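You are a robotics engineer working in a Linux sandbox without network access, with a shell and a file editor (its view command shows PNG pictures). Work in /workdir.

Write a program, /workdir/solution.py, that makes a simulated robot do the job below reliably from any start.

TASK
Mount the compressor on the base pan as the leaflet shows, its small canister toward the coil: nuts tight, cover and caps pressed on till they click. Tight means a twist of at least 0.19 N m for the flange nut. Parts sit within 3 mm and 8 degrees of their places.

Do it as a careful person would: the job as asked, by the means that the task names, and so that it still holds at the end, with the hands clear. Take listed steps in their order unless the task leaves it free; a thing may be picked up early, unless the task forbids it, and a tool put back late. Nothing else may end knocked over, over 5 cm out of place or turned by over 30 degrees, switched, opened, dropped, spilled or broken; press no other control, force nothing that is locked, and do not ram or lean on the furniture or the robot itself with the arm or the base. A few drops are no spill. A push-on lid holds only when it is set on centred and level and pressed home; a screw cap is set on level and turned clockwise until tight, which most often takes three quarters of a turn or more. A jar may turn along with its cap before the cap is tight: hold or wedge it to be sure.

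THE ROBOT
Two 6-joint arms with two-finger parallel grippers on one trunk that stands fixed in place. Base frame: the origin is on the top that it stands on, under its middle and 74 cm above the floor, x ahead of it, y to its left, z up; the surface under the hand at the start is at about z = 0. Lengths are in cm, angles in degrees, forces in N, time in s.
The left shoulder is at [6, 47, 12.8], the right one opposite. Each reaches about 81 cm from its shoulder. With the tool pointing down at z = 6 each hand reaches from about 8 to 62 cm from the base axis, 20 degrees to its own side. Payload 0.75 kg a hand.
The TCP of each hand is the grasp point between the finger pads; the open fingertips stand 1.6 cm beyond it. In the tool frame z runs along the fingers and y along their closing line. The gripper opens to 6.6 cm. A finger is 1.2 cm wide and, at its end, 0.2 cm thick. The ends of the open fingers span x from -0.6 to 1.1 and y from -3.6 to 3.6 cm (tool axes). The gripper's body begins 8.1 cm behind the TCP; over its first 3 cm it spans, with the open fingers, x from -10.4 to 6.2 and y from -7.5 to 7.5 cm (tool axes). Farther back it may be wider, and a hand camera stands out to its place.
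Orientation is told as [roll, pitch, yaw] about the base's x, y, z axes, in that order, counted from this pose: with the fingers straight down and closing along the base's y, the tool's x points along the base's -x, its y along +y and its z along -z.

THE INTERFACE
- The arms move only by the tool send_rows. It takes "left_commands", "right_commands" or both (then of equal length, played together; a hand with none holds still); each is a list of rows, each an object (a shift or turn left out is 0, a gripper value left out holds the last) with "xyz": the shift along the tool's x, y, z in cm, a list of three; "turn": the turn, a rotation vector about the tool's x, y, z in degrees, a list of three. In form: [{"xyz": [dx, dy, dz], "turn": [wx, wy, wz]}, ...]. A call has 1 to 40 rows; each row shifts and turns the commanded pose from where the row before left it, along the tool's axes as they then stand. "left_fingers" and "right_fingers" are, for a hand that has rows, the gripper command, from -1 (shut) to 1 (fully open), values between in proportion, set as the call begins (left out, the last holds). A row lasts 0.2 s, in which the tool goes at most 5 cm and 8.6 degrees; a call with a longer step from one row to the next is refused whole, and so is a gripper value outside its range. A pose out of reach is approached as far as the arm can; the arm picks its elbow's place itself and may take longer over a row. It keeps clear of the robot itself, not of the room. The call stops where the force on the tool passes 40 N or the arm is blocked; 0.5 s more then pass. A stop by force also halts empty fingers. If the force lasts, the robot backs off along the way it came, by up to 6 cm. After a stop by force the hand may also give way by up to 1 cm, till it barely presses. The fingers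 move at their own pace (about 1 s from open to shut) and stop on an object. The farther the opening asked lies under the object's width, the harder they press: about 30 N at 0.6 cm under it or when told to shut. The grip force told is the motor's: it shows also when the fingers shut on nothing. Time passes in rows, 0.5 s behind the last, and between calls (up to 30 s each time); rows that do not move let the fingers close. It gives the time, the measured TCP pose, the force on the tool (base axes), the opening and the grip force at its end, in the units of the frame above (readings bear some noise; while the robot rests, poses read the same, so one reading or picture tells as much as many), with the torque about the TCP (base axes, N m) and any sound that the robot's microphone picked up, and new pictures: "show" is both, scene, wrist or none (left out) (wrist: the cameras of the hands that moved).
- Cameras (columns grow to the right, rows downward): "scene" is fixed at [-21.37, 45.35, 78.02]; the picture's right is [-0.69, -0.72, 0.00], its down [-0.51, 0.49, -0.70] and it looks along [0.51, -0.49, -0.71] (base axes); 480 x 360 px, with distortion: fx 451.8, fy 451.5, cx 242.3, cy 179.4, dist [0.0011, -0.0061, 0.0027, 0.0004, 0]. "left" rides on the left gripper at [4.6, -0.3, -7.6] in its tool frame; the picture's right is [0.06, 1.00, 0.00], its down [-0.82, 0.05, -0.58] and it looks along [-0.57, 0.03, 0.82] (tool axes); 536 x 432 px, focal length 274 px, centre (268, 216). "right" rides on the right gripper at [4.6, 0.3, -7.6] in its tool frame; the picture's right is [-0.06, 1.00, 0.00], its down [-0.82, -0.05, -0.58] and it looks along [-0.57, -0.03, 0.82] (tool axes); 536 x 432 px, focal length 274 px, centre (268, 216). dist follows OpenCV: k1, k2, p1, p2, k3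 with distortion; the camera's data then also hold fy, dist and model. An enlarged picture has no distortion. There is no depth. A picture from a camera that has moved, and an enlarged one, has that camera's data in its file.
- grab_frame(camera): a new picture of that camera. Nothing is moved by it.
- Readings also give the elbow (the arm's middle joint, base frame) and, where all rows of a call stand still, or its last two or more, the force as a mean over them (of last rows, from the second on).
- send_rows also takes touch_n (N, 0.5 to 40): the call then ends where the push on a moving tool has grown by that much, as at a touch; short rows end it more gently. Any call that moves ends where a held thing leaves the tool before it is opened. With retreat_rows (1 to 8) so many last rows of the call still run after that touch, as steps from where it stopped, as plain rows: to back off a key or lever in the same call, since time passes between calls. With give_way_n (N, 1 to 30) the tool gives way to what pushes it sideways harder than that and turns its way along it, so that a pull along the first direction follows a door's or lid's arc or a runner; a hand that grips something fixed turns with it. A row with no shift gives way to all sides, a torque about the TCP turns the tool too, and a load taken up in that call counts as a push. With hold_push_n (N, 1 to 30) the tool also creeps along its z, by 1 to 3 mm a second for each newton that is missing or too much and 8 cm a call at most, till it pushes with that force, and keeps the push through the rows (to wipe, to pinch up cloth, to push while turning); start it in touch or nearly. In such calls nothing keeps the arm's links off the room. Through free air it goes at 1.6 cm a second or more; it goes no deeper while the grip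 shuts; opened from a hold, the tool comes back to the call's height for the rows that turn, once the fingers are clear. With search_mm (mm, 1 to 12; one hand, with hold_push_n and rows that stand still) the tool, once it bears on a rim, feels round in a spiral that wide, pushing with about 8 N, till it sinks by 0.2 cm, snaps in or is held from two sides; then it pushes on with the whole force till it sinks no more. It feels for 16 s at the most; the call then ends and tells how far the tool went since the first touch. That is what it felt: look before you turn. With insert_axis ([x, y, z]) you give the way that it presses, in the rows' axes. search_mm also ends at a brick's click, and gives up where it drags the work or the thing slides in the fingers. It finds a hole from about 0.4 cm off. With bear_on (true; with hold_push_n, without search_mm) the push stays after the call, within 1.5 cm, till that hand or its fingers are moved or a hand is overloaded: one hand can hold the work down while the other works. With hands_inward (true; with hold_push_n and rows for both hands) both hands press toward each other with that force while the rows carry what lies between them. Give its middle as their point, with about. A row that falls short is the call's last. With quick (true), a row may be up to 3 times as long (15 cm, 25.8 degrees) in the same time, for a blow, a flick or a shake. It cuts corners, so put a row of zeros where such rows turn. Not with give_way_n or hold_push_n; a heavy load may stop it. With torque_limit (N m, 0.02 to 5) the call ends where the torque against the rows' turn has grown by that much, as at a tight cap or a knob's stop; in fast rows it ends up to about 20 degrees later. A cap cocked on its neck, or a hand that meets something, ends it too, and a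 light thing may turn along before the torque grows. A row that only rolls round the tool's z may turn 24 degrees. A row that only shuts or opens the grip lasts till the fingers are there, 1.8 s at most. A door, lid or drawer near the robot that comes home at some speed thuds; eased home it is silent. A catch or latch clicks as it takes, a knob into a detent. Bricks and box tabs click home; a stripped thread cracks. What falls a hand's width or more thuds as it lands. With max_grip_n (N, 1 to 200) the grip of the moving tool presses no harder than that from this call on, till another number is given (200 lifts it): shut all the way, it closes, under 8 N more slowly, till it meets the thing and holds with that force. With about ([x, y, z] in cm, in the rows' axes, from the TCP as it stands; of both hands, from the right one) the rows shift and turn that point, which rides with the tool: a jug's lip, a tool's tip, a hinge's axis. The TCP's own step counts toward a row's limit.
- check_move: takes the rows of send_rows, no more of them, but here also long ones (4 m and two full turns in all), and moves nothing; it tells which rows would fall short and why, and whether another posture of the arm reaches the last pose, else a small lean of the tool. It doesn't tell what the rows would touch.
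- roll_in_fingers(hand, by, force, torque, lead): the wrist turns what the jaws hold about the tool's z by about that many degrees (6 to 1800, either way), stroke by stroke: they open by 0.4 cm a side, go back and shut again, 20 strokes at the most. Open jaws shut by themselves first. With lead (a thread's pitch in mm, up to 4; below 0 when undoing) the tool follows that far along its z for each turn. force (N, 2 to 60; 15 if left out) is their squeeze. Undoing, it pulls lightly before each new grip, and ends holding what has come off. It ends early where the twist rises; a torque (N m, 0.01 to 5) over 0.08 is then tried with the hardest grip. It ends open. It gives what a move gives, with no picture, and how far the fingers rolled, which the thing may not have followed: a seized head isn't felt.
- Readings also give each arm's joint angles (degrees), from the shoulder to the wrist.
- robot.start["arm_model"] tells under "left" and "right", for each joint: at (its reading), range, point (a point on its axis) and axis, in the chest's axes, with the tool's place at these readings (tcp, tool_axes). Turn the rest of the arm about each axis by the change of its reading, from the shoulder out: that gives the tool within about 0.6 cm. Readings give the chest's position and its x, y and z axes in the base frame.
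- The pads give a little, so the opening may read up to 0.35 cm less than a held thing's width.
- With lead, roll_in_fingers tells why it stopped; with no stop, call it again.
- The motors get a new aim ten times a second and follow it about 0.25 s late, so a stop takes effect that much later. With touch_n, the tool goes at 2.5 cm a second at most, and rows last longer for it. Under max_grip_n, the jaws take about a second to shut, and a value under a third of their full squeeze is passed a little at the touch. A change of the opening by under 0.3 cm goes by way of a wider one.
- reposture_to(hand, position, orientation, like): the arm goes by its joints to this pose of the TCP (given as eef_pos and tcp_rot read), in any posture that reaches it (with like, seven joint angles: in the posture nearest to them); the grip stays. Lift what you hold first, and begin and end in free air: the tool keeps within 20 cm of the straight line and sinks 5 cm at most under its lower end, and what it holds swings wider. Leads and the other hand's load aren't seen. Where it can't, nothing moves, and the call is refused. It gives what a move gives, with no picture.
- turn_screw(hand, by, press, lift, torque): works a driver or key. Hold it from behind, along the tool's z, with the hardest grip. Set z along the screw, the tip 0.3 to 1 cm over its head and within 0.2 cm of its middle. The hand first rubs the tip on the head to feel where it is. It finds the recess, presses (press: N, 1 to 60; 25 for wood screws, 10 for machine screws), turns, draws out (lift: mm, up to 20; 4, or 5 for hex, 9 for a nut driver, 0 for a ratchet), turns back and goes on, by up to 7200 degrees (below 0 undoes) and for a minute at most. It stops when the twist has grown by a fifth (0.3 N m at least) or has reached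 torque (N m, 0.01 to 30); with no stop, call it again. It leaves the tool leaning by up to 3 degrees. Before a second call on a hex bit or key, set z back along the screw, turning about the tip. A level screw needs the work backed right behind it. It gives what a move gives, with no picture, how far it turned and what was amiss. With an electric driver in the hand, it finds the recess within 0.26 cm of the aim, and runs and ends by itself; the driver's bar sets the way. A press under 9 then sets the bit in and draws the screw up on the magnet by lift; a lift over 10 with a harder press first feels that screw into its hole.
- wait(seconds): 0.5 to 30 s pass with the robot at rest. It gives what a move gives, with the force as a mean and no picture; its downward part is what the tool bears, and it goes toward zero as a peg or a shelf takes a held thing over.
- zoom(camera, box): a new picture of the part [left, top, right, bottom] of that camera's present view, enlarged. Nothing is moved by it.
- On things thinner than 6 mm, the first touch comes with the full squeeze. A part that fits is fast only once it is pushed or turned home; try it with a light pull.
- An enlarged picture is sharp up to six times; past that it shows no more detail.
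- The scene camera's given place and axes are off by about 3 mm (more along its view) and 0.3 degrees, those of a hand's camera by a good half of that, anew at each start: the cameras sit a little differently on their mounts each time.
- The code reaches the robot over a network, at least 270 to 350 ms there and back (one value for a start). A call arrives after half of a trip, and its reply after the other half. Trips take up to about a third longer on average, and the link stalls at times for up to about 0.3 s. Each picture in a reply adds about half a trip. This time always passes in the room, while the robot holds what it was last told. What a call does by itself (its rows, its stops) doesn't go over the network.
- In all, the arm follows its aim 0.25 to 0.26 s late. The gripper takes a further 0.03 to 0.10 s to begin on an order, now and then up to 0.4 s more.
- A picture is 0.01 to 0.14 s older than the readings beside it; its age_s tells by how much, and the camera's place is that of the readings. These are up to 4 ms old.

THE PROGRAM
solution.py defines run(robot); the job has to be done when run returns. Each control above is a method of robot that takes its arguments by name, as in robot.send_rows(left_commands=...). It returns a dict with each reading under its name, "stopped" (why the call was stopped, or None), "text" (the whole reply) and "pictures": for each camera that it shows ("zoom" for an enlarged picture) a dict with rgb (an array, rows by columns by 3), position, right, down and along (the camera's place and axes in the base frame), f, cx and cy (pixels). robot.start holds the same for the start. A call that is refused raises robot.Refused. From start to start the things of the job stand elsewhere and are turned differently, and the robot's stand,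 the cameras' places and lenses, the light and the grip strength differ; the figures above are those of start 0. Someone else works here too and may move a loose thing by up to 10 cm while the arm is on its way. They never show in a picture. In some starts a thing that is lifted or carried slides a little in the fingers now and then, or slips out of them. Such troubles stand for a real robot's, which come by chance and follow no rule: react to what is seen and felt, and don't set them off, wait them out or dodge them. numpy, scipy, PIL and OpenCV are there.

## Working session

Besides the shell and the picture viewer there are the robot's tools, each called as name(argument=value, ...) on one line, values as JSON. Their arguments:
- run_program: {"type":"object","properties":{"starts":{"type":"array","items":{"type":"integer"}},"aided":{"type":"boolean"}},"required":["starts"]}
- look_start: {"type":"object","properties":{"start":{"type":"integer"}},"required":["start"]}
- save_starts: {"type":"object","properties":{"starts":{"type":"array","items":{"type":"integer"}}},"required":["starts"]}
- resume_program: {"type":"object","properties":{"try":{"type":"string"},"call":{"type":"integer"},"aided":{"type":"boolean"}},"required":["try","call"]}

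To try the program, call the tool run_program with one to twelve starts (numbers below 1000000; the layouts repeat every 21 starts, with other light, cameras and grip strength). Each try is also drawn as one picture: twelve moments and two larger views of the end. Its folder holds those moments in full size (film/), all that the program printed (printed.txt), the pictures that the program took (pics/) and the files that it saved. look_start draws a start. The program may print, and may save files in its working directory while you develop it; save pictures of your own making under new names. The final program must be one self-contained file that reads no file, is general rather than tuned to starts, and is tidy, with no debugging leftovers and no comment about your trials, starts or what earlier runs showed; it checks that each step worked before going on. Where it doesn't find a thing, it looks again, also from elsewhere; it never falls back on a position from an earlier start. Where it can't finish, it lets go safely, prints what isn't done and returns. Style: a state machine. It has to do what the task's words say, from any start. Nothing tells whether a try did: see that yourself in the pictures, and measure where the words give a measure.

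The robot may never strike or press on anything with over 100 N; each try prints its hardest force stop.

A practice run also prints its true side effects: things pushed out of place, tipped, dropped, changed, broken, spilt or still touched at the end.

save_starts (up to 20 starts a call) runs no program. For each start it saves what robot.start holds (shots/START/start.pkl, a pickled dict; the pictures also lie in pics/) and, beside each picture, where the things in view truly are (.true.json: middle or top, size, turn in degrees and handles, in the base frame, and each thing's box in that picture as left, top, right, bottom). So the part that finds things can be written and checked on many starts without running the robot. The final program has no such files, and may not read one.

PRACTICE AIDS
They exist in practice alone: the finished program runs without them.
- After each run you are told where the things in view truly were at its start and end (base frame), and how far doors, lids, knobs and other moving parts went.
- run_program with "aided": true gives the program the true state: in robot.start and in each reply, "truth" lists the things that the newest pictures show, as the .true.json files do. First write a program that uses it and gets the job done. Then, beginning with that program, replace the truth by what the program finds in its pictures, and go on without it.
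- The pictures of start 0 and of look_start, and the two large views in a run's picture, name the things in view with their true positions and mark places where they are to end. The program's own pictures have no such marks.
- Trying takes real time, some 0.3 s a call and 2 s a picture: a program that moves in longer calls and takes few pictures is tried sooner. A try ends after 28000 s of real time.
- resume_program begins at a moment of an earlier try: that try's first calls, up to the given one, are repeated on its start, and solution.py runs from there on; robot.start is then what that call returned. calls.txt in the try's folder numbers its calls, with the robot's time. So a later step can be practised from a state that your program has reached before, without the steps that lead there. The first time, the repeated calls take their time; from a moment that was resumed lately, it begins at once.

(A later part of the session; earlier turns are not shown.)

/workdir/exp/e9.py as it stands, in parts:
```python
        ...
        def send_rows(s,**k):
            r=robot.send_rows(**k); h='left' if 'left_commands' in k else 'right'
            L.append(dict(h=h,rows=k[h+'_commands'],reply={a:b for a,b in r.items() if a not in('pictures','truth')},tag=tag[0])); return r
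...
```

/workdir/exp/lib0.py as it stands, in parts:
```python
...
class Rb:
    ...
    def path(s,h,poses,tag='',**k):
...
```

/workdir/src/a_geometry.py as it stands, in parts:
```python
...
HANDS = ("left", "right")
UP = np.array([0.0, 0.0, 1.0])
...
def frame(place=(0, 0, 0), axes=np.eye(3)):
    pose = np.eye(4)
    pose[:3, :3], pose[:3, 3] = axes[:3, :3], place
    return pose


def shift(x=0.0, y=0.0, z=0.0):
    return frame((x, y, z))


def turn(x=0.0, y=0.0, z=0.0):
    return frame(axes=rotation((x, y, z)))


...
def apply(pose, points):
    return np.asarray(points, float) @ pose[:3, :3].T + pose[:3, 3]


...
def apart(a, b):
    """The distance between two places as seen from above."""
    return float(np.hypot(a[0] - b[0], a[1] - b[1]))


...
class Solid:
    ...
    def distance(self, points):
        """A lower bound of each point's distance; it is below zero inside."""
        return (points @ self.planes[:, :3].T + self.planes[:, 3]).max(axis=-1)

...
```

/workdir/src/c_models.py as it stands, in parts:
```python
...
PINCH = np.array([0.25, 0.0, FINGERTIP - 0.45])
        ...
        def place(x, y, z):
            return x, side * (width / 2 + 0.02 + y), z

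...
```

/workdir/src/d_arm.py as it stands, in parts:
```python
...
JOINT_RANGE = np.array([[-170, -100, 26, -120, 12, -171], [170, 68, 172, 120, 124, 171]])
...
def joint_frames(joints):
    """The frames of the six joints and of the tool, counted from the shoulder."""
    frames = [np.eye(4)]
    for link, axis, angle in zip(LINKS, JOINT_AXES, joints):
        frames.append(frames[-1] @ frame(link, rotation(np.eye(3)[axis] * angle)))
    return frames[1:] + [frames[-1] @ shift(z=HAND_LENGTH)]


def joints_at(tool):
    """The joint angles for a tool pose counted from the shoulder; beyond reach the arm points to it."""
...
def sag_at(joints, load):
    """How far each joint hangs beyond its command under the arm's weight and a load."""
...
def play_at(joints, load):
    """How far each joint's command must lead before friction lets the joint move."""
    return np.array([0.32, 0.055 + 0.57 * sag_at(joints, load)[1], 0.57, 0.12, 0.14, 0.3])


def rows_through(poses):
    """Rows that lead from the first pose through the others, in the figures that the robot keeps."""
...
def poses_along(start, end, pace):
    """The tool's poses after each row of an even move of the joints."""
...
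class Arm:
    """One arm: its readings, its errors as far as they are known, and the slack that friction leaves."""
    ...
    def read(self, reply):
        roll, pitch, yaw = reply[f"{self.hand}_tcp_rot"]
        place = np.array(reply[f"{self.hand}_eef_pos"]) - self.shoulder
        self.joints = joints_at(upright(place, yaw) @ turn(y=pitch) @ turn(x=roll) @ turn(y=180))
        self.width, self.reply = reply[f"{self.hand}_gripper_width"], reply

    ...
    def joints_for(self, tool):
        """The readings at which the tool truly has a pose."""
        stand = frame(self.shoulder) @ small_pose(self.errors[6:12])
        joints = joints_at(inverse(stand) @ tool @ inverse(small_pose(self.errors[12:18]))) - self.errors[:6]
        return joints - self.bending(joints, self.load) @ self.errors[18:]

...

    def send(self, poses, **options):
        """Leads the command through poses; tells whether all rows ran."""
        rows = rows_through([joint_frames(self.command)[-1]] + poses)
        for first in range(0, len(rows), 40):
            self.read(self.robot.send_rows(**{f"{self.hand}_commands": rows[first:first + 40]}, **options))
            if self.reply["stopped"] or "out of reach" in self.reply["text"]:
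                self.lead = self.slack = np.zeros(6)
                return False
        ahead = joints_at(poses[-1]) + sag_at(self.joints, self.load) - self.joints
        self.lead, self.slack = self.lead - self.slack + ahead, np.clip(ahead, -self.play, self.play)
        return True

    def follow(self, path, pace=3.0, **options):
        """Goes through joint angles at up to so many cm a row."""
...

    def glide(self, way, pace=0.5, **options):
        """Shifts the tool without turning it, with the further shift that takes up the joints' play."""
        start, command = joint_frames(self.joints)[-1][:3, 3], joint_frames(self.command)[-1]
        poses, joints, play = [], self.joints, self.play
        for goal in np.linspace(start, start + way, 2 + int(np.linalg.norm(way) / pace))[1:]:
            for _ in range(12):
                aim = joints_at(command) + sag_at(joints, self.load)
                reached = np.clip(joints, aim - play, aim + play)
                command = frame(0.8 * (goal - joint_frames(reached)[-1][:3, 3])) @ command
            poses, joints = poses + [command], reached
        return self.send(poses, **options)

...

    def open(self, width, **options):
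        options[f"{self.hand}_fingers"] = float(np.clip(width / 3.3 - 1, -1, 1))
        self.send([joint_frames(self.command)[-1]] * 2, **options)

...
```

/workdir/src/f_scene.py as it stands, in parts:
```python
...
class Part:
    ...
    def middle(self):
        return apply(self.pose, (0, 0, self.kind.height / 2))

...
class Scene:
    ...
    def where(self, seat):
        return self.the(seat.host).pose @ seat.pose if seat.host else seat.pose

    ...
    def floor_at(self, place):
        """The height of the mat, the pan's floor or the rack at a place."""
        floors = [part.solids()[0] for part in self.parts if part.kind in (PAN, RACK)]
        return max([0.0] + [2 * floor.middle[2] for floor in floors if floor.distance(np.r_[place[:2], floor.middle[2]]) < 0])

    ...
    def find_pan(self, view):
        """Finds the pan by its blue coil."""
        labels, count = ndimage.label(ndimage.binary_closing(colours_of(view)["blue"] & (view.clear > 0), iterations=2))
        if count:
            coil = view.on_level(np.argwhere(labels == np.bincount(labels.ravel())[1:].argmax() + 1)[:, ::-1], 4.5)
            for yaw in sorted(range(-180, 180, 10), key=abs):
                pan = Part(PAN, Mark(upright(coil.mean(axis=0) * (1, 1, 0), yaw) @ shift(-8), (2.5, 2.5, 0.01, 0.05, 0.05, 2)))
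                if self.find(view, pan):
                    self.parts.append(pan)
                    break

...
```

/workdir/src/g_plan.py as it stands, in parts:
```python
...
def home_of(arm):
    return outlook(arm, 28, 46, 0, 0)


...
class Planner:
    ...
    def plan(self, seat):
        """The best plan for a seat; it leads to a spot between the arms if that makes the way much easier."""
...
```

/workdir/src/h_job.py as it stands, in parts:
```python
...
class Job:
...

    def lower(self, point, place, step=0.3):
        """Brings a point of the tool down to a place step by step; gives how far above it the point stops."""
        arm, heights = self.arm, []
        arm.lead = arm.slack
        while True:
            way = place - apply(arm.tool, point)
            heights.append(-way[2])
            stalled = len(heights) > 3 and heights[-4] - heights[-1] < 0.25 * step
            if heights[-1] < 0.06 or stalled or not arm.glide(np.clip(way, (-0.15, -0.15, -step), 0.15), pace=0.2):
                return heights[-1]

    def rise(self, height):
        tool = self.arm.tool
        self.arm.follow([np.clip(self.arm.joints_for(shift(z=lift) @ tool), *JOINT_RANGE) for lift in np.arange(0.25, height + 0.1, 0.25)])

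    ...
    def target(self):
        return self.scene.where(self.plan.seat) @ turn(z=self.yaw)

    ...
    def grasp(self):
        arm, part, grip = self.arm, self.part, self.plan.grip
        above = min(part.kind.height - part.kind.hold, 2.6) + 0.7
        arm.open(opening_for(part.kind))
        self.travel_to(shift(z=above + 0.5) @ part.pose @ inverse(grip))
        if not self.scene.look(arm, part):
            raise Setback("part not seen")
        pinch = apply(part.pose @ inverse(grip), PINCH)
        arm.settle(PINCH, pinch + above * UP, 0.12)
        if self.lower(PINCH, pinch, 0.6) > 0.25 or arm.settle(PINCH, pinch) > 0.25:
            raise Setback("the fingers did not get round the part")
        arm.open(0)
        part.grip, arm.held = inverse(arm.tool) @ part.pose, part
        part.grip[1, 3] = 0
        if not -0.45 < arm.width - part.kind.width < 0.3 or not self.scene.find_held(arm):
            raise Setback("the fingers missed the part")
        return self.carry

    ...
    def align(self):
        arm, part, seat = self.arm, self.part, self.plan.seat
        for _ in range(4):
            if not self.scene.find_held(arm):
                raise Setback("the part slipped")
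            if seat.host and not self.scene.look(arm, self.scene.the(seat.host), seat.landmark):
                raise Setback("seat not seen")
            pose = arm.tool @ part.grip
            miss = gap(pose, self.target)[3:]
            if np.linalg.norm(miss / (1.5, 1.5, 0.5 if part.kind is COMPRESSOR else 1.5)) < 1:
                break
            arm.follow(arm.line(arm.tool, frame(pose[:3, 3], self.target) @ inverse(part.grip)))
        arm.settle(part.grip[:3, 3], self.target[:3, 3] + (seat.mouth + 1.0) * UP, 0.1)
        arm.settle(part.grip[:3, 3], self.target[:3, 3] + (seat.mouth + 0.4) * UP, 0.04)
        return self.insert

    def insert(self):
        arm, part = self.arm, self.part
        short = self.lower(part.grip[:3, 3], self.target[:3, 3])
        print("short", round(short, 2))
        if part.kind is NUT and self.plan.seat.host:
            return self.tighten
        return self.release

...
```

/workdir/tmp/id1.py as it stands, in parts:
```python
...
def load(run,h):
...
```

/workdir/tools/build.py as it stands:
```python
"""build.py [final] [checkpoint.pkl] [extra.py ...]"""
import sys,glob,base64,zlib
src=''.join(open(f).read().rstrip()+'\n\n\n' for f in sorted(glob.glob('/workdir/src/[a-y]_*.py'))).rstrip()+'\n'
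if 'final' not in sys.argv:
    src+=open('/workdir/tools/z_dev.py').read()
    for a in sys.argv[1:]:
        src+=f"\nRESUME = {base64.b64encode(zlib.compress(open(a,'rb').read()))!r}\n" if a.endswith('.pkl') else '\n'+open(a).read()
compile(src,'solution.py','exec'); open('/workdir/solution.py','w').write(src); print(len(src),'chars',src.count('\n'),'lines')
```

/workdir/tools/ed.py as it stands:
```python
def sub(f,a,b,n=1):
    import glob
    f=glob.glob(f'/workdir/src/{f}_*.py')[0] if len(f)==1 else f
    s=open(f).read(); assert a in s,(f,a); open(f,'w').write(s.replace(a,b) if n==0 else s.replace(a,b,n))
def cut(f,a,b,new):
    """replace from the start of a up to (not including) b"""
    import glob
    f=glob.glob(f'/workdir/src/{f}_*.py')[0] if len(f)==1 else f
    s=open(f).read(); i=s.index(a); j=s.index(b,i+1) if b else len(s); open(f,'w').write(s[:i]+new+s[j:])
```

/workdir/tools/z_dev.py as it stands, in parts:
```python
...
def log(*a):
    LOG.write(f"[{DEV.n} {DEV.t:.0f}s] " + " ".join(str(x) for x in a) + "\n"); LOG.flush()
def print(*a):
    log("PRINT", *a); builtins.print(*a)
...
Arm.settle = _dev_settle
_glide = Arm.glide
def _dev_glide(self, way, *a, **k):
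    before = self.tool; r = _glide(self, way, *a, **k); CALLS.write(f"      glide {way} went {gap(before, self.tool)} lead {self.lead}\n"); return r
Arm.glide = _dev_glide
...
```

View /workdir/tmp/m.png

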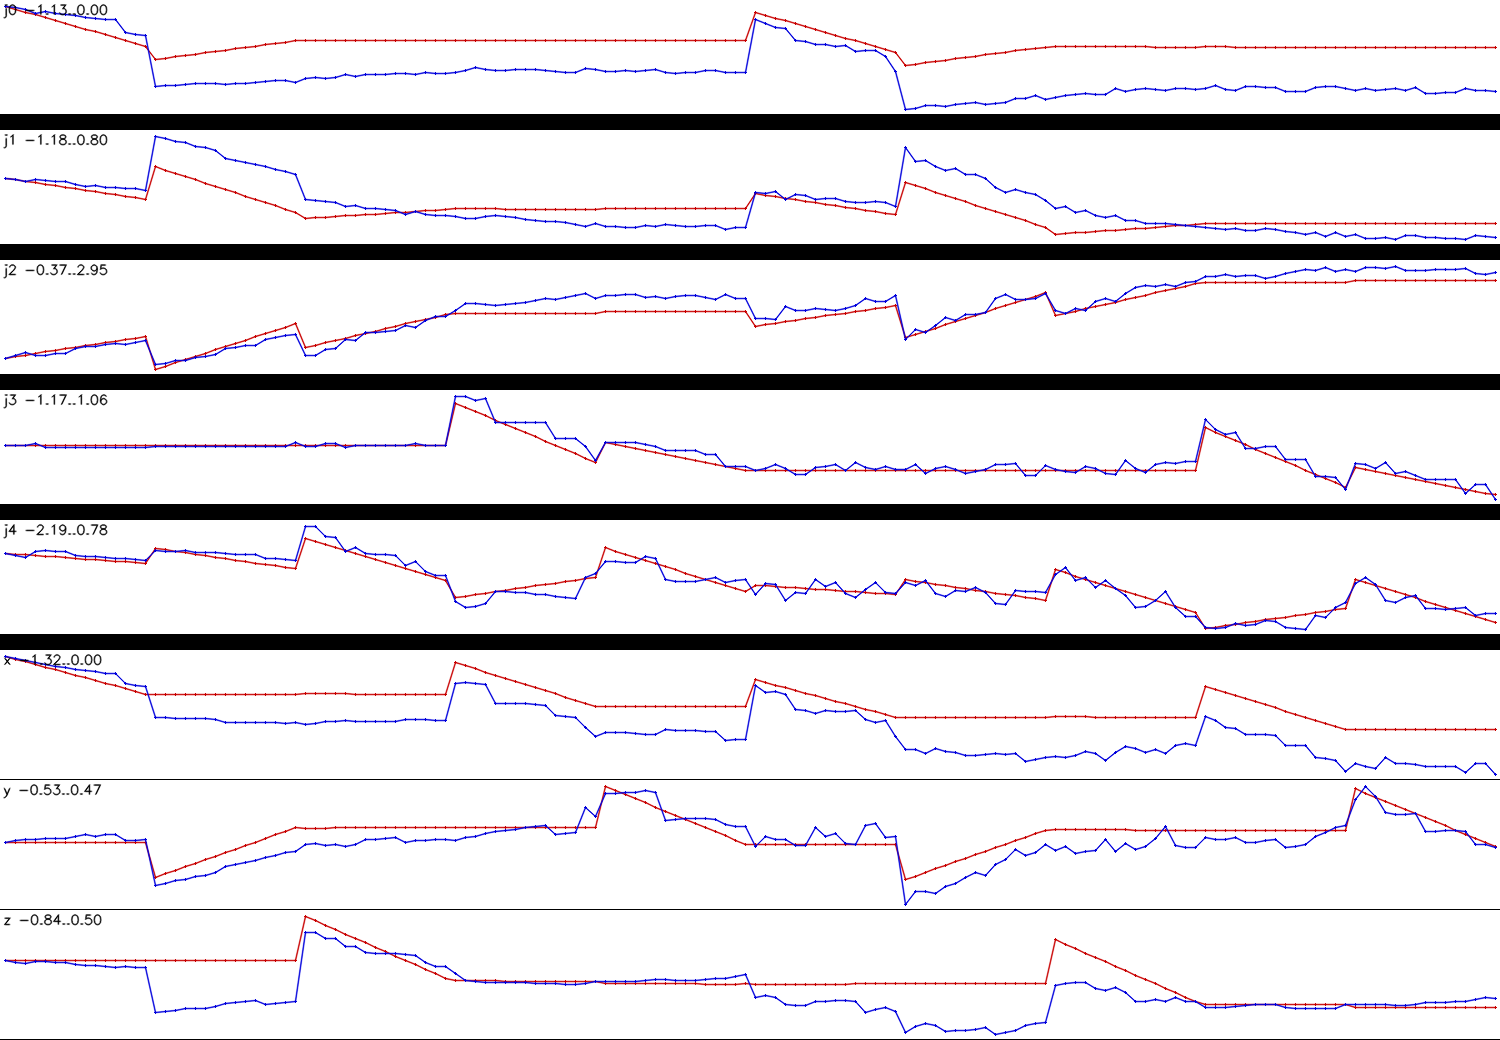

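```bash
cd /workdir && cat > tmp/e.py <<'E'
exec(open('/workdir/tools/ed.py').read())
cut('d','    def glide(','    def open(','''    def glide(self, *ways, pace=0.3, **options):
        """Shifts the tool through some offsets without turning it, with the further shift that takes up the joints' play."""
        start, command = joint_frames(self.joints)[-1][:3, 3], joint_frames(self.command)[-1]
        poses, joints, play = [], self.joints, self.play
        for before, after in zip((np.zeros(3), *ways), ways):
            for goal in start + np.linspace(before, after, 2 + int(np.linalg.norm(after - before) / pace))[1:]:
                for _ in range(20):
                    aim = joints_at(command) + sag_at(joints, self.load)
                    reached = np.clip(joints, aim - play, aim + play)
                    command = frame(0.6 * (goal - joint_frames(reached)[-1][:3, 3])) @ command
                poses, joints = poses + [command], reached
        return self.send(poses, **options)

    def settle(self, point, place, within=0.05):
        """Brings a point of the tool's frame to a place. Each try comes in by the same way, so that friction acts alike."""
        aside = 0.3 * joint_frames(self.joints)[0][:3, 1]
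        miss = place - apply(self.tool, point)
        for _ in range(6):
            if not self.glide(miss + aside + 1.1 * UP, miss + 0.8 * UP, miss):
                break
            miss = place - apply(self.tool, point)
            if np.linalg.norm(miss * (1, 1, 0.25)) < within:
                break
        return apart(place, apply(self.tool, point))

''')
sub('/workdir/tools/z_dev.py','''def _dev_glide(self, way, *a, **k):
    before = self.tool; r = _glide(self, way, *a, **k); CALLS.write(f"      glide {way} went''','''def _dev_glide(self, *a, **k):
    before = self.tool; r = _glide(self, *a, **k); CALLS.write(f"      glide {a[-1]} went''')
E
python3 tmp/e.py; cat > exp/e11.py <<'E'
Arm.glide=_glide
def run(robot):
    rng=np.random.default_rng(0); L=[]
    A={h:Arm(robot,h) for h in HANDS}
    try:
        for a in A.values(): a.follow([a.joints-[0,8,0,0,0,0],home_of(a)])
        for h,a in A.items():
            side=np.sign(a.shoulder[1])
            for r,yaw,lean,z in ((22,0,0,5),(35,100,10,5),(45,-90,20,13),(50,0,0,13),(54,170,10,5),(57,110,20,5),(54,0,0,5),(48,100,30,5)):
                b=np.radians(25*side); T=frame(a.shoulder*(1,1,0)+(r*np.cos(b),r*np.sin(b),z+12))@turn(z=(yaw+90)*side)@turn(y=180+lean)
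                b=np.radians(-65*side); T=frame(a.shoulder*(1,1,0)+(r*np.cos(b),r*np.sin(b),19 if r<40 else 13 if z>10 else 8))@turn(z=yaw*side)@turn(y=180+lean)
                q=np.clip(a.joints_for(shift(*rng.normal(0,1,2),1.5)@T),*JOINT_RANGE)
                a.follow([a.joints-[0,12,0,0,0,0],q-[0,12,0,0,0,0],q]); place=apply(T,PINCH); M=[]
                R=joint_frames(a.joints)[0][:3,:3]; aside=.3*R[:,1]
                for k in range(5):
                    miss=place-apply(a.tool,PINCH); a.glide(miss+aside+1.1*UP,miss+.8*UP,miss); M.append((place-apply(a.tool,PINCH))@R)
                for k in range(6):
                    a.glide(-.3*UP); place=place-.3*UP; M.append((place-apply(a.tool,PINCH))@R)
                L.append((h,r,a.joints,np.array(M)))
            a.follow([a.joints-[0,18,0,0,0,0],home_of(a)])
    finally:
        pickle.dump(L,open('log.pkl','wb'))
E
python3 tools/build.py exp/e11.py; cat > tmp/id8.py <<'E'
exec(open('/workdir/tools/dev.py').read())
for f in glob.glob(f'runs/{sys.argv[1]}*/log.pkl'):
  for h,r,q,M in pickle.load(open(f,'rb')):
    print(h[0],r,int(q[2]),int(q[4]),*[n+' '+' '.join('%3d'%v for v in (100*M[:5,j]).round())+' |'+' '.join('%3d'%v for v in (100*M[5:,j]).round()) for j,n in enumerate(' r; t; z'.split(';'))])
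E
```

```text
76246 chars 1591 lines
```

run_program(starts=[8], aided=true)

```text
start 8: the program ran to its end; ended at 452 s after 198 calls; force stops 0; side effects: none; picture: runs/021_start8/film.png
truly, at the start (base frame, cm): compressor middle [29.0, 24.8, 6.4], turned -174.0 degrees; rubber grommet middle [14.2, -3.3, 0.8], turned -8.0 degrees; rubber grommet middle [13.5, -29.0, 0.8], turned 123.0 degrees; rubber grommet middle [9.4, -18.3, 0.8], turned -144.0 degrees; overload protector middle [18.1, 41.0, 0.7], turned 86.0 degrees; flange nut middle [30.8, -20.0, 0.5], turned -156.0 degrees; flange nut middle [30.9, -33.8, 0.5], turned -163.0 degrees; flange nut middle [17.3, -17.1, 0.5], turned 56.0 degrees; terminal cover middle [11.5, 13.4, 1.2], turned -146.0 degrees; red pipe cap middle [36.8, 38.2, 0.8], turned -4.0 degrees; blue pipe cap middle [31.7, 42.9, 0.8], turned 107.0 degrees; nut driver middle [33.0, -39.0, 9.3], turned -90.0 degrees; base pan middle [31.0, 0.0, 3.9], turned -90.0 degrees; leaflet middle [61.0, -10.7, 13.3], turned -81.0 degrees
truly, at the end (base frame, cm): compressor middle [29.0, 24.8, 6.4], turned -174.0 degrees; rubber grommet middle [14.2, -3.3, 0.8], turned -8.0 degrees; rubber grommet middle [13.5, -29.0, 0.8], turned 123.0 degrees; rubber grommet middle [9.4, -18.3, 0.8], turned -144.0 degrees; overload protector middle [18.1, 41.0, 0.7], turned 86.0 degrees; flange nut middle [30.8, -20.0, 0.5], turned -156.0 degrees; flange nut middle [30.9, -33.8, 0.5], turned -163.0 degrees; flange nut middle [17.3, -17.1, 0.5], turned 56.0 degrees; terminal cover middle [11.5, 13.4, 1.2], turned -146.0 degrees; red pipe cap middle [36.8, 38.2, 0.8], turned -4.0 degrees; blue pipe cap middle [31.7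, 42.9, 0.8], turned 107.0 degrees; nut driver middle [33.0, -39.0, 9.3], turned -90.0 degrees
```

```bash
cd /workdir && python3 tmp/id8.py 021
```

```text
l 22 126 78  r -20  -4  -9   5  -1 |  1   0   0  -4  -1   4  t  -8   1   6  14   8 | 10  10  12  12  10  10  z  -3   0   6   7  13 | 20  22  27  37  53  66
l 35 113 64  r  19  12  13  17   7 | 18  27  40  51  62  79  t   0   4  -2   0   3 | 13  13  19  19  27  25  z  31  12  30  19  19 | 44  59  77  93 113 140
l 45 66 99  r   2  19  10  15   4 | 10  15  22  23  31  26  t  -6  -4   9   9   2 |  9  13  18  18  26  33  z   0  17  32  32   7 | 12  23  35  34  50  49
l 50 80 73  r  34  34  32  33  34 | 67 109 141 173 207 246  t  21  21  20  20  24 | 24  24  25  23  22  21  z  50  58  51  52  49 | 87 140 183 218 256 308
l 54 73 67  r  13  31  21  32  19 | 48  71  99 125 151 180  t   4   0  -2  -5  -5 | -6  -6  -7  -8  -7  -8  z  16  40  34  50  22 | 66  91 121 147 170 202
l 57 79 47  r  15  25  14  21  10 | 22  27  35  47  64  85  t   0  11   9   2  19 | 27  35  38  50  52  60  z  16  47  15  28  10 | 28  41  47  67  93 123
l 54 62 77  r   7  10   9  15  19 | 35  48  61  72  81  87  t   2  -4   0  -1  12 | 14  16  18  16  19  19  z  41  57  16  27  47 | 82 111 138 155 167 175
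l 48 113 24  r -13  16  17  18  15 | 30  44  64  81 100 118  t   4  12  -6 -10 -16 |-25 -21 -22 -21 -27 -37  z   3  43  30  29  41 | 77 111 156 189 227 267
r 22 126 78  r   0  -2 -12  -3   3 |  3  -1  -2 -10 -10  -4  t  28  15  20  17  17 | 19  22  25  25  25  26  z  12   5  15  13  28 | 36  33  38  45  61  72
r 35 113 64  r  24   8  19  13  13 | 29  41  55  69  83 103  t   5  -7  -4   1   4 |  8   7   4  -2  -5 -12  z  36  20  29  21  26 | 48  63  85 105 129 161
r 45 66 98  r  -1   0  11  -1   7 | 17  21  25  35  40  39  t   1   1   8   9  10 |  3  -4 -13 -25 -24 -30  z  -8  10  20   5  15 | 30  43  47  66  75  77
r 50 78 73  r  24  22  28  23  23 | 51  82 111 141 173 210  t   1  -7   1   0   1 | -1   4   6   5   4   6  z  38  28  42  30  36 | 82 122 161 200 238 275
r 54 70 68  r  18   8  13  20  12 | 25  40  53  65  80 105  t  25  29  27  23  32 | 42  65  74  91 111 129  z  26  14  21  31  13 | 36  50  66  71  91 125
r 57 79 48  r -21   4   0 -15  31 | 54  76 101 119 133 150  t   0   0   2   1 -10 | -7  -7  -6 -11 -18 -30  z  -8  18   5 -18  69 |106 133 164 189 201 223
r 54 59 78  r -13   5   2   5   1 |  0   9   7   8   8   3  t  17  14  22  15  17 | 19  17  21  21  22  24  z -24  16   6  12   7 | 17  33  39  36  45  43
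r 48 110 27  r   8  -1  10   3   6 | 17  19  18  15  28  39  t  -6   7  -2  -3   0 |-15 -23 -29 -28 -27 -27  z  -4  14  16   7  17 | 34  44  50  59  73  95
```

```bash
cd /workdir && cat > tmp/e.py <<'E'
exec(open('/workdir/tools/ed.py').read())
cut('d','    def send(','    def settle(','''    def send(self, poses, slack=None, **options):
        """Leads the command through poses; tells whether all rows ran. The slack is that foreseen for their end."""
        rows = rows_through([joint_frames(self.command)[-1]] + poses)
        for first in range(0, len(rows), 40):
            self.read(self.robot.send_rows(**{f"{self.hand}_commands": rows[first:first + 40]}, **options))
            if self.reply["stopped"] or "out of reach" in self.reply["text"]:
                self.lead = self.slack = np.zeros(6)
                return False
        ahead = joints_at(poses[-1]) + sag_at(self.joints, self.load) - self.joints
        self.lead, self.slack = self.lead - self.slack + ahead, np.clip(ahead, -self.play, self.play)
        if slack is not None:
            self.slack = np.where(np.abs(slack) > 0.9 * self.play, slack, self.slack)
        return True

    def follow(self, path, pace=3.0, **options):
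        """Goes through joint angles at up to so many cm a row."""
        poses, command, slack, play = [], self.command, self.slack, play_at(path[-1], self.load)
        for before, after in zip([self.joints] + path, path):
            slack = np.clip(slack + after - before, -play, play)
            start, command = command, after - sag_at(after, self.load) + slack
            poses += poses_along(start, command, pace)
        return self.send(poses, slack, **options)

    def glide(self, *ways, pace=0.3, **options):
        """Shifts the tool through some offsets without turning it, with the further shift that takes up the joints' play."""
        start, command = joint_frames(self.joints)[-1][:3, 3], joint_frames(self.command)[-1]
        poses, joints, play = [], self.joints, self.play
        for before, after in zip((np.zeros(3), *ways), ways):
            for goal in start + np.linspace(before, after, 2 + int(np.linalg.norm(after - before) / pace))[1:]:
                for _ in range(20):
                    aim = joints_at(command) + sag_at(joints, self.load)
                    reached = np.clip(joints, aim - play, aim + play)
                    command = frame(0.6 * (goal - joint_frames(reached)[-1][:3, 3])) @ command
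                poses, joints = poses + [command], reached
        return self.send(poses, aim - joints, **options)

''')
E
python3 tmp/e.py; python3 tools/build.py exp/e11.py
```

```text
76364 chars 1590 lines
```

run_program(starts=[8], aided=true)

```text
start 8: the program ran to its end; ended at 444 s after 198 calls; force stops 0; side effects: none; picture: runs/022_start8/film.png
truly, at the start (base frame, cm): compressor middle [29.0, 24.8, 6.4], turned -174.0 degrees; rubber grommet middle [14.2, -3.3, 0.8], turned -8.0 degrees; rubber grommet middle [13.5, -29.0, 0.8], turned 123.0 degrees; rubber grommet middle [9.4, -18.3, 0.8], turned -144.0 degrees; overload protector middle [18.1, 41.0, 0.7], turned 86.0 degrees; flange nut middle [30.8, -20.0, 0.5], turned -156.0 degrees; flange nut middle [30.9, -33.8, 0.5], turned -163.0 degrees; flange nut middle [17.3, -17.1, 0.5], turned 56.0 degrees; terminal cover middle [11.5, 13.4, 1.2], turned -146.0 degrees; red pipe cap middle [36.8, 38.2, 0.8], turned -4.0 degrees; blue pipe cap middle [31.7, 42.9, 0.8], turned 107.0 degrees; nut driver middle [33.0, -39.0, 9.3], turned -90.0 degrees; base pan middle [31.0, 0.0, 3.9], turned -90.0 degrees; leaflet middle [61.0, -10.7, 13.3], turned -81.0 degrees
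truly, at the end (base frame, cm): compressor middle [29.0, 24.8, 6.4], turned -174.0 degrees; rubber grommet middle [14.2, -3.3, 0.8], turned -8.0 degrees; rubber grommet middle [13.5, -29.0, 0.8], turned 123.0 degrees; rubber grommet middle [9.4, -18.3, 0.8], turned -144.0 degrees; overload protector middle [18.1, 41.0, 0.7], turned 86.0 degrees; flange nut middle [30.8, -20.0, 0.5], turned -156.0 degrees; flange nut middle [30.9, -33.8, 0.5], turned -163.0 degrees; flange nut middle [17.3, -17.1, 0.5], turned 56.0 degrees; terminal cover middle [11.5, 13.4, 1.2], turned -146.0 degrees; red pipe cap middle [36.8, 38.2, 0.8], turned -4.0 degrees; blue pipe cap middle [31.7, 42.9, 0.8], turned 107.0 degrees; nut driver middle [33.0, -39.0, 9.3], turned -90.0 degrees
```

```bash
cd /workdir && python3 tmp/id8.py 022
```

```text
l 22 125 80  r -17  13  -7  10   8 |  8   5   3   5   6   8  t -14   2   4   6  -5 | -5  -3  -3  -3  -1  -3  z  -1  -2 -10 -11   1 | -6  -5 -11 -14 -14 -14
l 35 110 66  r  10  -6   2   2  -1 |  2  -5  -6  -7 -13  -4  t  -2   3 -10   8   5 |  6   6   6   4   7   4  z  24   2  13   3  14 | 18   5   6  15  19  24
l 45 65 99  r  -2  16  -7  -2   1 |  4  -9  -4  -3   2  -8  t  -8  -1   2  -1  -2 |  0  -1  -3  -1   0   1  z  -6  21 -13 -14  -4 |  3 -18 -11  -3   0 -15
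l 50 69 80  r   1   8  -5   0  -5 | -3  -1  -4  -4  -2  -2  t  32   2  -3  -5   1 |  5   5   5   5   6   6  z   1  17  -7   6 -12 | -3  -6  -4 -10 -11   0
l 54 68 68  r  12   9  -7   9  -1 | -1   4   6  -3   3  -1  t  -6   9  -6   3  -4 | -2  -3  -2  -4  -5  -7  z -11  15   3  19   1 | -2  15  12   8  28  21
l 57 74 51  r -17  -3   3   4 -13 |-10 -15  -3 -10  -1  -5  t  12   6   4  -6  14 | 17  17  18  17  18  17  z -32  -9   1   5 -24 |-14 -17   0 -11 -10 -17
l 54 58 79  r  13  20  -7   2   8 |  4  -8  -3  -6  -2  -1  t   2  -4   1  -5  11 | 11  11  10  13  14  16  z  37  71  -6  16  29 | 16   0   0   3   9  12
l 48 108 29  r  -8   8   0   4  -9 |  0  -1  -2  -5  -1  -6  t  13  -1   2  -2  -8 | -8 -12 -12 -14 -10 -13  z  -3  10 -10  -5   6 |  9  11  17  10  15   9
r 22 125 80  r  -3   5  -1  -3   0 | -1   4   2  -2   3   8  t  35  -9   5  -1  -6 | -2   0   0   2   3   3  z  11  -4   1  -8   6 |  3   1   4  -3   8  -2
r 35 110 66  r  11  -3   0   3   0 | -3  -5  -8  -5  -8  -4  t   9   1  -4   4  -1 |  0   0   3   4   6   5  z  13   5  -8  -2  -5 | -1  -8  -1  10  -1  10
r 45 65 99  r   8   0   9 -12  15 | 13  13   4   8  12   7  t   5   5   7   8  13 |  3   4   2   5   1   2  z  15 -13  10 -19  28 | 24  27  16  22  15  18
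r 50 69 80  r  17  -5  11  -6   0 |  5   3  -3   2   2   3  t  -5  -2  -1   7  -5 | -5  -1  -2   0  -1   2  z   7  -3  15 -23  -6 |  1   0 -18 -16 -11  -9
r 54 68 68  r  23 -17   7  15 -23 |-11 -15 -16 -11 -17  -7  t  13  -3   6  -4   2 |  2  -1  -1   2   3   5  z  16 -22   3  29 -36 |-20 -27 -23 -16 -16 -16
r 57 74 51  r -38  14   0 -21  22 | 21  14  11  15  11   9  t  -3   1   6  -4  -7 | -5  -7  -7  -4  -1  -1  z -24  -2 -10 -55  18 | 21   5  -1  -3 -11 -16
r 54 59 79  r   5 -16   3  -6   7 | 11   7  11   2   8   1  t  26  -7   6  -1   3 |  2   5   2   2   5   7  z  15 -29  -1  -6   7 | 18   5  12 -10   1 -10
r 48 108 28  r   8  -6   0   0   6 |  7   5  -1   4   1   1  t -12   9  -6   4  -3 |  1   2   3   3   4   6  z   2   0   9  -8   3 |  5  -4 -10  -6   0   4
```

```bash
cd /workdir && python3 - <<'E'
s=open('exp/e11.py').read()
i=s.index("                for k in range(5):"); j=s.index("                L.append(")
s=s[:i]+'''                a.glide(place+1.3*UP-apply(a.tool,PINCH))
                for k in range(13):
                    miss=place-apply(a.tool,PINCH); a.glide(miss*(.7,.7,0)-(.25 if k<5 else .05)*UP); M.append((place-apply(a.tool,PINCH))@R)
'''+s[j:]
open('exp/e12.py','w').write(s)
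E
python3 tools/build.py exp/e12.py
```

```text
76298 chars 1589 lines
```

run_program(starts=[8], aided=true)

```text
start 8: the program ran to its end; ended at 347 s after 246 calls; force stops 0; side effects: none; picture: runs/023_start8/film.png
truly, at the start (base frame, cm): compressor middle [29.0, 24.8, 6.4], turned -174.0 degrees; rubber grommet middle [14.2, -3.3, 0.8], turned -8.0 degrees; rubber grommet middle [13.5, -29.0, 0.8], turned 123.0 degrees; rubber grommet middle [9.4, -18.3, 0.8], turned -144.0 degrees; overload protector middle [18.1, 41.0, 0.7], turned 86.0 degrees; flange nut middle [30.8, -20.0, 0.5], turned -156.0 degrees; flange nut middle [30.9, -33.8, 0.5], turned -163.0 degrees; flange nut middle [17.3, -17.1, 0.5], turned 56.0 degrees; terminal cover middle [11.5, 13.4, 1.2], turned -146.0 degrees; red pipe cap middle [36.8, 38.2, 0.8], turned -4.0 degrees; blue pipe cap middle [31.7, 42.9, 0.8], turned 107.0 degrees; nut driver middle [33.0, -39.0, 9.3], turned -90.0 degrees; base pan middle [31.0, 0.0, 3.9], turned -90.0 degrees; leaflet middle [61.0, -10.7, 13.3], turned -81.0 degrees
truly, at the end (base frame, cm): compressor middle [29.0, 24.8, 6.4], turned -174.0 degrees; rubber grommet middle [14.2, -3.3, 0.8], turned -8.0 degrees; rubber grommet middle [13.5, -29.0, 0.8], turned 123.0 degrees; rubber grommet middle [9.4, -18.3, 0.8], turned -144.0 degrees; overload protector middle [18.1, 41.0, 0.7], turned 86.0 degrees; flange nut middle [30.8, -20.0, 0.5], turned -156.0 degrees; flange nut middle [30.9, -33.8, 0.5], turned -163.0 degrees; flange nut middle [17.3, -17.1, 0.5], turned 56.0 degrees; terminal cover middle [11.5, 13.4, 1.2], turned -146.0 degrees; red pipe cap middle [36.8, 38.2, 0.8], turned -4.0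 degrees; blue pipe cap middle [31.7, 42.9, 0.8], turned 107.0 degrees; nut driver middle [33.0, -39.0, 9.3], turned -90.0 degrees
```

```bash
cd /workdir && python3 tmp/id8.py 023
```

```text
l 22 123 82  r  -7  -1   0   1   2 | -1   1   2  -9   3  -1  -1   1  t  -3  -2   6   0  -3 | -2  -2  -1   2   0  -1   0   0  z -102 -72 -49 -22   6 | 11  12  14  25  35  39  44  46
l 35 107 69  r   0  -2  -5   1   3 |  4   2   2   1  -5  -1  -2   1  t   4   2   2   2   1 |  2  -1  -1  -2   3   5   1  -1  z -85 -68 -47 -23  -2 |  3  15  16  18  22  31  35  36
l 45 64 100  r  -6   1   8  -1  -6 |  3   4  -1   0   1   4   1   1  t  -3  -3   7   6   1 | -1  -4  -7  -5   4   3   4   2  z -76 -37  -6  19  40 | 50  51  60  64  63  84  91  95
l 50 65 84  r   7  -3   6   4   3 |  2   4  -5  -6   1  -3   1  -1  t   4   3   3   2   1 |  1   0   1   0  -3  -3  -2   3  z -96 -90 -60 -28  -3 |  8   9  11  15  26  27  34  43
l 54 66 71  r   7  -3   6  -3  -2 |  2   3   0   1  -1   1  13  10  t  -5  -3   1   1   2 |  2   4   4   2   2  -4  -4  -3  z -87 -68 -31 -14  13 | 27  30  35  47  50  52  64  92
l 57 72 55  r  -6  -1   5   5   5 | -1 -11   7   3  -9   2   2   0  t   4   4   0  -5  -1 |  0  -1   0  -4   0   1   1   2  z -105 -83 -54 -17   7 |-11 -16  -3   4  12  25  41  46
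l 54 57 80  r   7  12   9   4  -2 |  2   2  -3   0  -5  -3   2   4  t  -1  -1  -1  -3  -4 | -1  -1   0   1   2   3   3   0  z -81 -43 -11  20  39 | 57  59  61  62  66  73  83  92
l 48 107 31  r   2   1  -8  -1  -3 |  1   1   8  -6  -1   1  -5   1  t   5   0  -1  -8   3 |  6   1   1  -1  -1  -1   2  -4  z -97 -65 -44 -22   0 | 14  17  34  25  40  42  41  47
r 22 122 83  r   1  -4  -2   4   4 | -3  -3   3   5  -7   0  -1  -3  t   2  -6  -2   1   3 | -4  -1   1   1   1  -9   6   0  z -120 -98 -73 -46 -26 |-15 -13  -3   3   5   7  11  13
r 35 108 69  r   4   6   0   6   1 | -2  -1  -3  -6  -5   5   0   5  t  -2   3  -2  -2  -2 |  5  -8  -2   7   3  -1  -1  -2  z -88 -61 -31  -7  17 | 23  24  30  33  36  46  47  53
r 45 63 102  r   5  -3  -3   3   0 |  3   3   2   0   0  -2   1  -2  t   8   2  -9   8  -4 |-10  -3   8  -2 -11  10  -5 -10  z -94 -71 -53 -19   2 | 16  26  31  33  39  38  54  56
r 50 64 85  r   3   0   5   2   1 |  4   5  -6  -6  -3   1  -1   2  t   7 -12  14  -5  -7 |  9 -17   2   4   4  -2  -3  -4  z -155 -130 -97 -74 -52 |-34 -33 -35 -34 -32 -25 -24 -17
r 54 66 71  r  11  -4   1  -2  13 |  4  -2  -2  -4   3  -4   6   5  t   6  -7  10   0  -9 |  3   6  -5  -7   2   5   1  -1  z -64 -58 -27   0  40 | 30  35  35  37  47  48  62  68
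r 57 71 56  r  -1  -9  -7   8   0 | -1  -1   1   1   3   3  -2  -7  t  -8  -5   6  -8  -7 | -7  -7  -6  -4  -4  -1   5  10  z -113 -105 -85 -41 -24 |-21 -11  -8   3  10  15  20  20
r 54 56 81  r   3   7   3   1  -3 |  2  -2  -3  -3  -2  -5  -4   1  t   5  -2  -4  -3  -2 | -4   0   5   5  -8   3   6  -5  z -80 -48 -28   5  20 | 26  27  29  31  36  36  38  48
r 48 107 31  r   2  -2  -8   0   5 |  1 -13   1   9 -10  -1  -6   2  t   3   7 -12   7 -11 |  8  -2  -3  -9  -8   2   6  -2  z -111 -83 -50 -36   4 | 13  14  16  23  13  25  25  33
```

```bash
cd /workdir && cat > tmp/e.py <<'E'
exec(open('/workdir/tools/ed.py').read())
sub('d','return np.array([0.32, 0.055','return np.array([0.29, 0.055')
cut('d','    def glide(','    def open(','''    def glide(self, way, **options):
        """Shifts the tool without turning it, with the further shift that takes up the joints' play."""
        start, command = joint_frames(self.joints)[-1][:3, 3], joint_frames(self.command)[-1]
        poses, joints, play = [], self.joints, self.play
        for goal in np.linspace(start, start + way, 2 + int(np.linalg.norm(way) / 0.35))[1:]:
            for _ in range(20):
                aim = joints_at(command) + sag_at(joints, self.load)
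                reached = np.clip(joints, aim - play, aim + play)
                command = frame(0.6 * (goal - joint_frames(reached)[-1][:3, 3])) @ command
            poses, joints = poses + [command], reached
        return self.send(poses, aim - joints, **options)

    def lower(self, point, place, step=0.25, leeway=0.0):
        """Steers a point of the tool's frame down to a place; gives how far above it the point is held up."""
        self.lead, way, lag = self.slack, place - apply(self.tool, point), 0.0
        while way[2] < -0.05 and lag < 0.2 + step / 2:
            aside = np.hypot(*way[:2]) + 1e-9
            gain = 0 if lag > 0.12 else min(0.55 * max(0, aside - leeway), 0.2) / aside
            down, height = np.clip(-way[2], min(step, 0.15), step), -way[2]
            moved = self.glide(way * (gain, gain, 0) - down * UP)
            way = place - apply(self.tool, point)
            lag = max(0, lag + 0.7 * down - height - way[2]) if moved else np.inf
        return -way[2]

    def settle(self, point, place, within=0.05):
        """Brings a point of the tool's frame to a place in free air, from above; gives how far beside it the point stays."""
        self.glide(place + UP - apply(self.tool, point))
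        self.lower(point, place + 0.1 * UP, 0.3)
        for _ in range(12):
            way = place - apply(self.tool, point)
            if np.hypot(*way[:2]) < within or not self.glide(way * (0.55, 0.55, 0) + (0.4 if way[2] > 0.12 else -0.03) * UP):
                break
        return apart(place, apply(self.tool, point))

''')
sub('f','''return max([0.0] + [2 * floor.middle[2] for floor in floors if floor.distance(np.r_[place[:2], floor.middle[2]]) < 0])''',
'''under = [floor for floor in floors if floor.distance(np.r_[place[:2], floor.middle[2]]) < 0]
        return max([0.0] + [floor.corners[:, 2].max() for floor in under])''')
sub('f','yaw) @ shift(-8), (2.5','yaw) @ shift(-8, 0, 0.28), (2.5')
cut('h','    def lower(','    def rise(','')
sub('h','''        if self.lower(PINCH, pinch, 0.6) > 0.25 or arm.settle(PINCH, pinch) > 0.25:''','''        if arm.lower(PINCH, pinch, 0.45) > 0.25 or apart(apply(arm.tool, PINCH), pinch) > 0.25:''')
cut('h','        arm.settle(part.grip[:3, 3], self.target[:3, 3] + (seat.mouth + 1.0)','        return self.insert','''        arm.settle(part.grip[:3, 3], self.target[:3, 3] + (seat.mouth + 0.4) * UP, 0.04)
''')
sub('h','''        short = self.lower(part.grip[:3, 3], self.target[:3, 3])
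        print("short", round(short, 2))
''','''        point, place, mouth = part.grip[:3, 3], self.target[:3, 3], self.plan.seat.mouth
        short = arm.lower(point, place + max(0, mouth - 0.5) * UP, 0.15)
        print("mouth", round(short, 2))
        if short > 0.2:
            return None
        short = arm.lower(point, place - 0.1 * UP, 0.3, 0.05)
        print("short", round(short, 2))
        if short > 0.4:
            return None
''')
sub('/workdir/tools/z_dev.py','_glide = Arm.glide','''_lower = Arm.lower
def _dev_lower(self, point, place, *a, **k):
    n = DEV.n; r = _lower(self, point, place, *a, **k); log("   lower", DEV.n - n, "miss", place - apply(self.tool, point), "lead", self.lead); return r
Arm.lower = _dev_lower
_glide = Arm.glide''')
E
python3 tmp/e.py; python3 tools/build.py
```

```text
75460 chars 1576 lines
```

run_program(starts=[8], aided=true)

```text
start 8: the program ran to its end; ended at 79 s after 31 calls; force stops 0; side effects: none; picture: runs/024_start8/film.png
truly, at the start (base frame, cm): compressor middle [29.0, 24.8, 6.4], turned -174.0 degrees; rubber grommet middle [14.2, -3.3, 0.8], turned -8.0 degrees; rubber grommet middle [13.5, -29.0, 0.8], turned 123.0 degrees; rubber grommet middle [9.4, -18.3, 0.8], turned -144.0 degrees; overload protector middle [18.1, 41.0, 0.7], turned 86.0 degrees; flange nut middle [30.8, -20.0, 0.5], turned -156.0 degrees; flange nut middle [30.9, -33.8, 0.5], turned -163.0 degrees; flange nut middle [17.3, -17.1, 0.5], turned 56.0 degrees; terminal cover middle [11.5, 13.4, 1.2], turned -146.0 degrees; red pipe cap middle [36.8, 38.2, 0.8], turned -4.0 degrees; blue pipe cap middle [31.7, 42.9, 0.8], turned 107.0 degrees; nut driver middle [33.0, -39.0, 9.3], turned -90.0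 degrees; base pan middle [31.0, 0.0, 3.9], turned -90.0 degrees; leaflet middle [61.0, -10.7, 13.3], turned -81.0 degrees
truly, at the end (base frame, cm): compressor middle [29.0, 24.8, 6.4], turned -174.0 degrees; rubber grommet middle [14.2, -3.3, 0.8], turned -8.0 degrees; rubber grommet middle [13.5, -29.0, 0.8], turned 123.0 degrees; rubber grommet middle [9.4, -18.3, 0.8], turned -144.0 degrees; overload protector middle [18.1, 41.0, 0.7], turned 86.0 degrees; flange nut middle [30.8, -20.0, 0.5], turned -156.0 degrees; flange nut middle [30.9, -33.8, 0.5], turned -163.0 degrees; flange nut middle [17.3, -17.1, 0.5], turned 56.0 degrees; terminal cover middle [11.5, 13.4, 1.2], turned -146.0 degrees; blue pipe cap middle [31.7, 42.9, 0.8], turned 107.0 degrees; nut driver middle [33.0, -39.0, 9.3], turned -90.0 degrees; base pan middle [31.0, 0.0, 3.9], turned -90.0 degrees
approach: part not seen
```

```bash
cd /workdir && tail -n +17 runs/024_start8/log.txt | cut -c1-200
```

```text
[26 55s] STATE approach grommet left w6.6 cost1.4 lean10 to seat0 cpu11
[31 78s]    fit grommet q0.42 shown1.00 at[ 13.95 -29.51   0.22] yaw0.1 tilt0.2 moved[ 0.52  0.26  0.22 -0.24  0.05  0.08] truth[13.5, -29.0, 0.8] yaw123.0 tilt0 err[ 0.45 -0.51  0.22]
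[31 78s] PRINT approach: part not seen
```

```bash
cd /workdir && python3 -c "
import cv2,numpy as np
cv2.imwrite('tmp/m.png',np.hstack([cv2.imread('runs/024_start8/fit_0031.jpg'),cv2.imread('runs/018_start8/fit_0031.jpg')]))"; ls runs/024_start8/pics | tail -4; head -16 runs/024_start8/log.txt | cut -c1-200 | tail -13
```

```text
031_right.json
031_right.png
040_zoom.json
040_zoom.png
[26 55s]    fit base pan q0.69 shown1.00 at[31.05 -0.68  0.37] yaw-1.0 tilt1.6 moved[-0.58  0.32  0.09  0.59 -1.5  -1.03] truth[31.0, 0.0, 3.9] yaw-90.0 tilt0 err[-0.05 -0.72  0.37]
[26 55s]    fit base pan q0.64 shown0.98 at[31.64 -0.34  0.01] yaw4.8 tilt3.4 moved[ 1.35  0.48 -0.27 -2.2  -2.56  4.82] truth[31.0, 0.0, 3.9] yaw-90.0 tilt0 err[ 0.46 -0.2  -0.  ]
[26 55s]    fit base pan q0.71 shown0.99 at[31.01  0.09  0.03] yaw0.9 tilt0.5 moved[ 0.38  0.27 -0.25  0.18 -0.47  0.03] truth[31.0, 0.0, 3.9] yaw-90.0 tilt0 err[-0.03  0.08  0.03]
[26 55s]    fit base pan q0.69 shown0.98 at[30.88  0.1   0.16] yaw0.3 tilt0.2 moved[ 0.32  0.19 -0.12 -0.22 -0.11 -0.13] truth[31.0, 0.0, 3.9] yaw-90.0 tilt0 err[-0.13  0.11  0.16]
[26 55s]    fit base pan q0.59 shown0.81 at[31.16 -0.    0.17] yaw0.9 tilt0.2 moved[ 0.34 -0.15 -0.11  0.09 -0.19 -0.03] truth[31.0, 0.0, 3.9] yaw-90.0 tilt0 err[ 0.15 -0.01  0.17]
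[26 55s]    fit base pan q0.42 shown0.13 at[31.05 -0.15  0.46] yaw0.7 tilt0.2 moved[ 0.28 -0.16  0.19 -0.17 -0.02 -0.07] truth[31.0, 0.0, 3.9] yaw-90.0 tilt0 err[ 0.05 -0.14  0.46]
[26 55s]    fit nut rack q0.76 shown1.00 at[ 23.86 -26.44   0.03] yaw0.5 tilt0.0 moved[ -0.14   0.56   0.03  -0.03   0.01 -14.54] 
[26 55s]    fit nut rack q0.90 shown1.00 at[ 24.28 -26.12   0.05] yaw0.6 tilt0.1 moved[ 0.35  0.44  0.05  0.04 -0.07  0.09] 
[26 55s]    fit nut rack q0.90 shown1.00 at[ 23.63 -26.65   0.59] yaw0.6 tilt0.7 moved[-0.44 -0.34  0.58 -0.3   0.72 -0.15] 
[26 55s]    fit compressor q0.44 shown0.49 at[29.57 23.92 -0.03] yaw-82.8 tilt0.0 moved[ 0.57  2.09 -0.03 -0.04 -0.01 -7.79] truth[29.0, 24.8, 6.4] yaw-174.0 tilt0 err[ 0.57 -0.87 -0.03]
[26 55s]    fit compressor q0.64 shown0.73 at[28.97 23.76  0.13] yaw-83.1 tilt0.2 moved[-0.03  1.93  0.13  0.    0.25  6.94] truth[29.0, 24.8, 6.4] yaw-174.0 tilt0 err[-0.   -1.04  0.13]
[26 55s]    fit compressor q0.64 shown1.00 at[29.29 23.46  0.12] yaw-83.4 tilt0.1 moved[ 0.21  0.14  0.12  0.02  0.07 -0.18] truth[29.0, 24.8, 6.4] yaw-174.0 tilt0 err[ 0.3  -1.33  0.12]
[26 55s] STATE choose  left w6.6  cpu10
```

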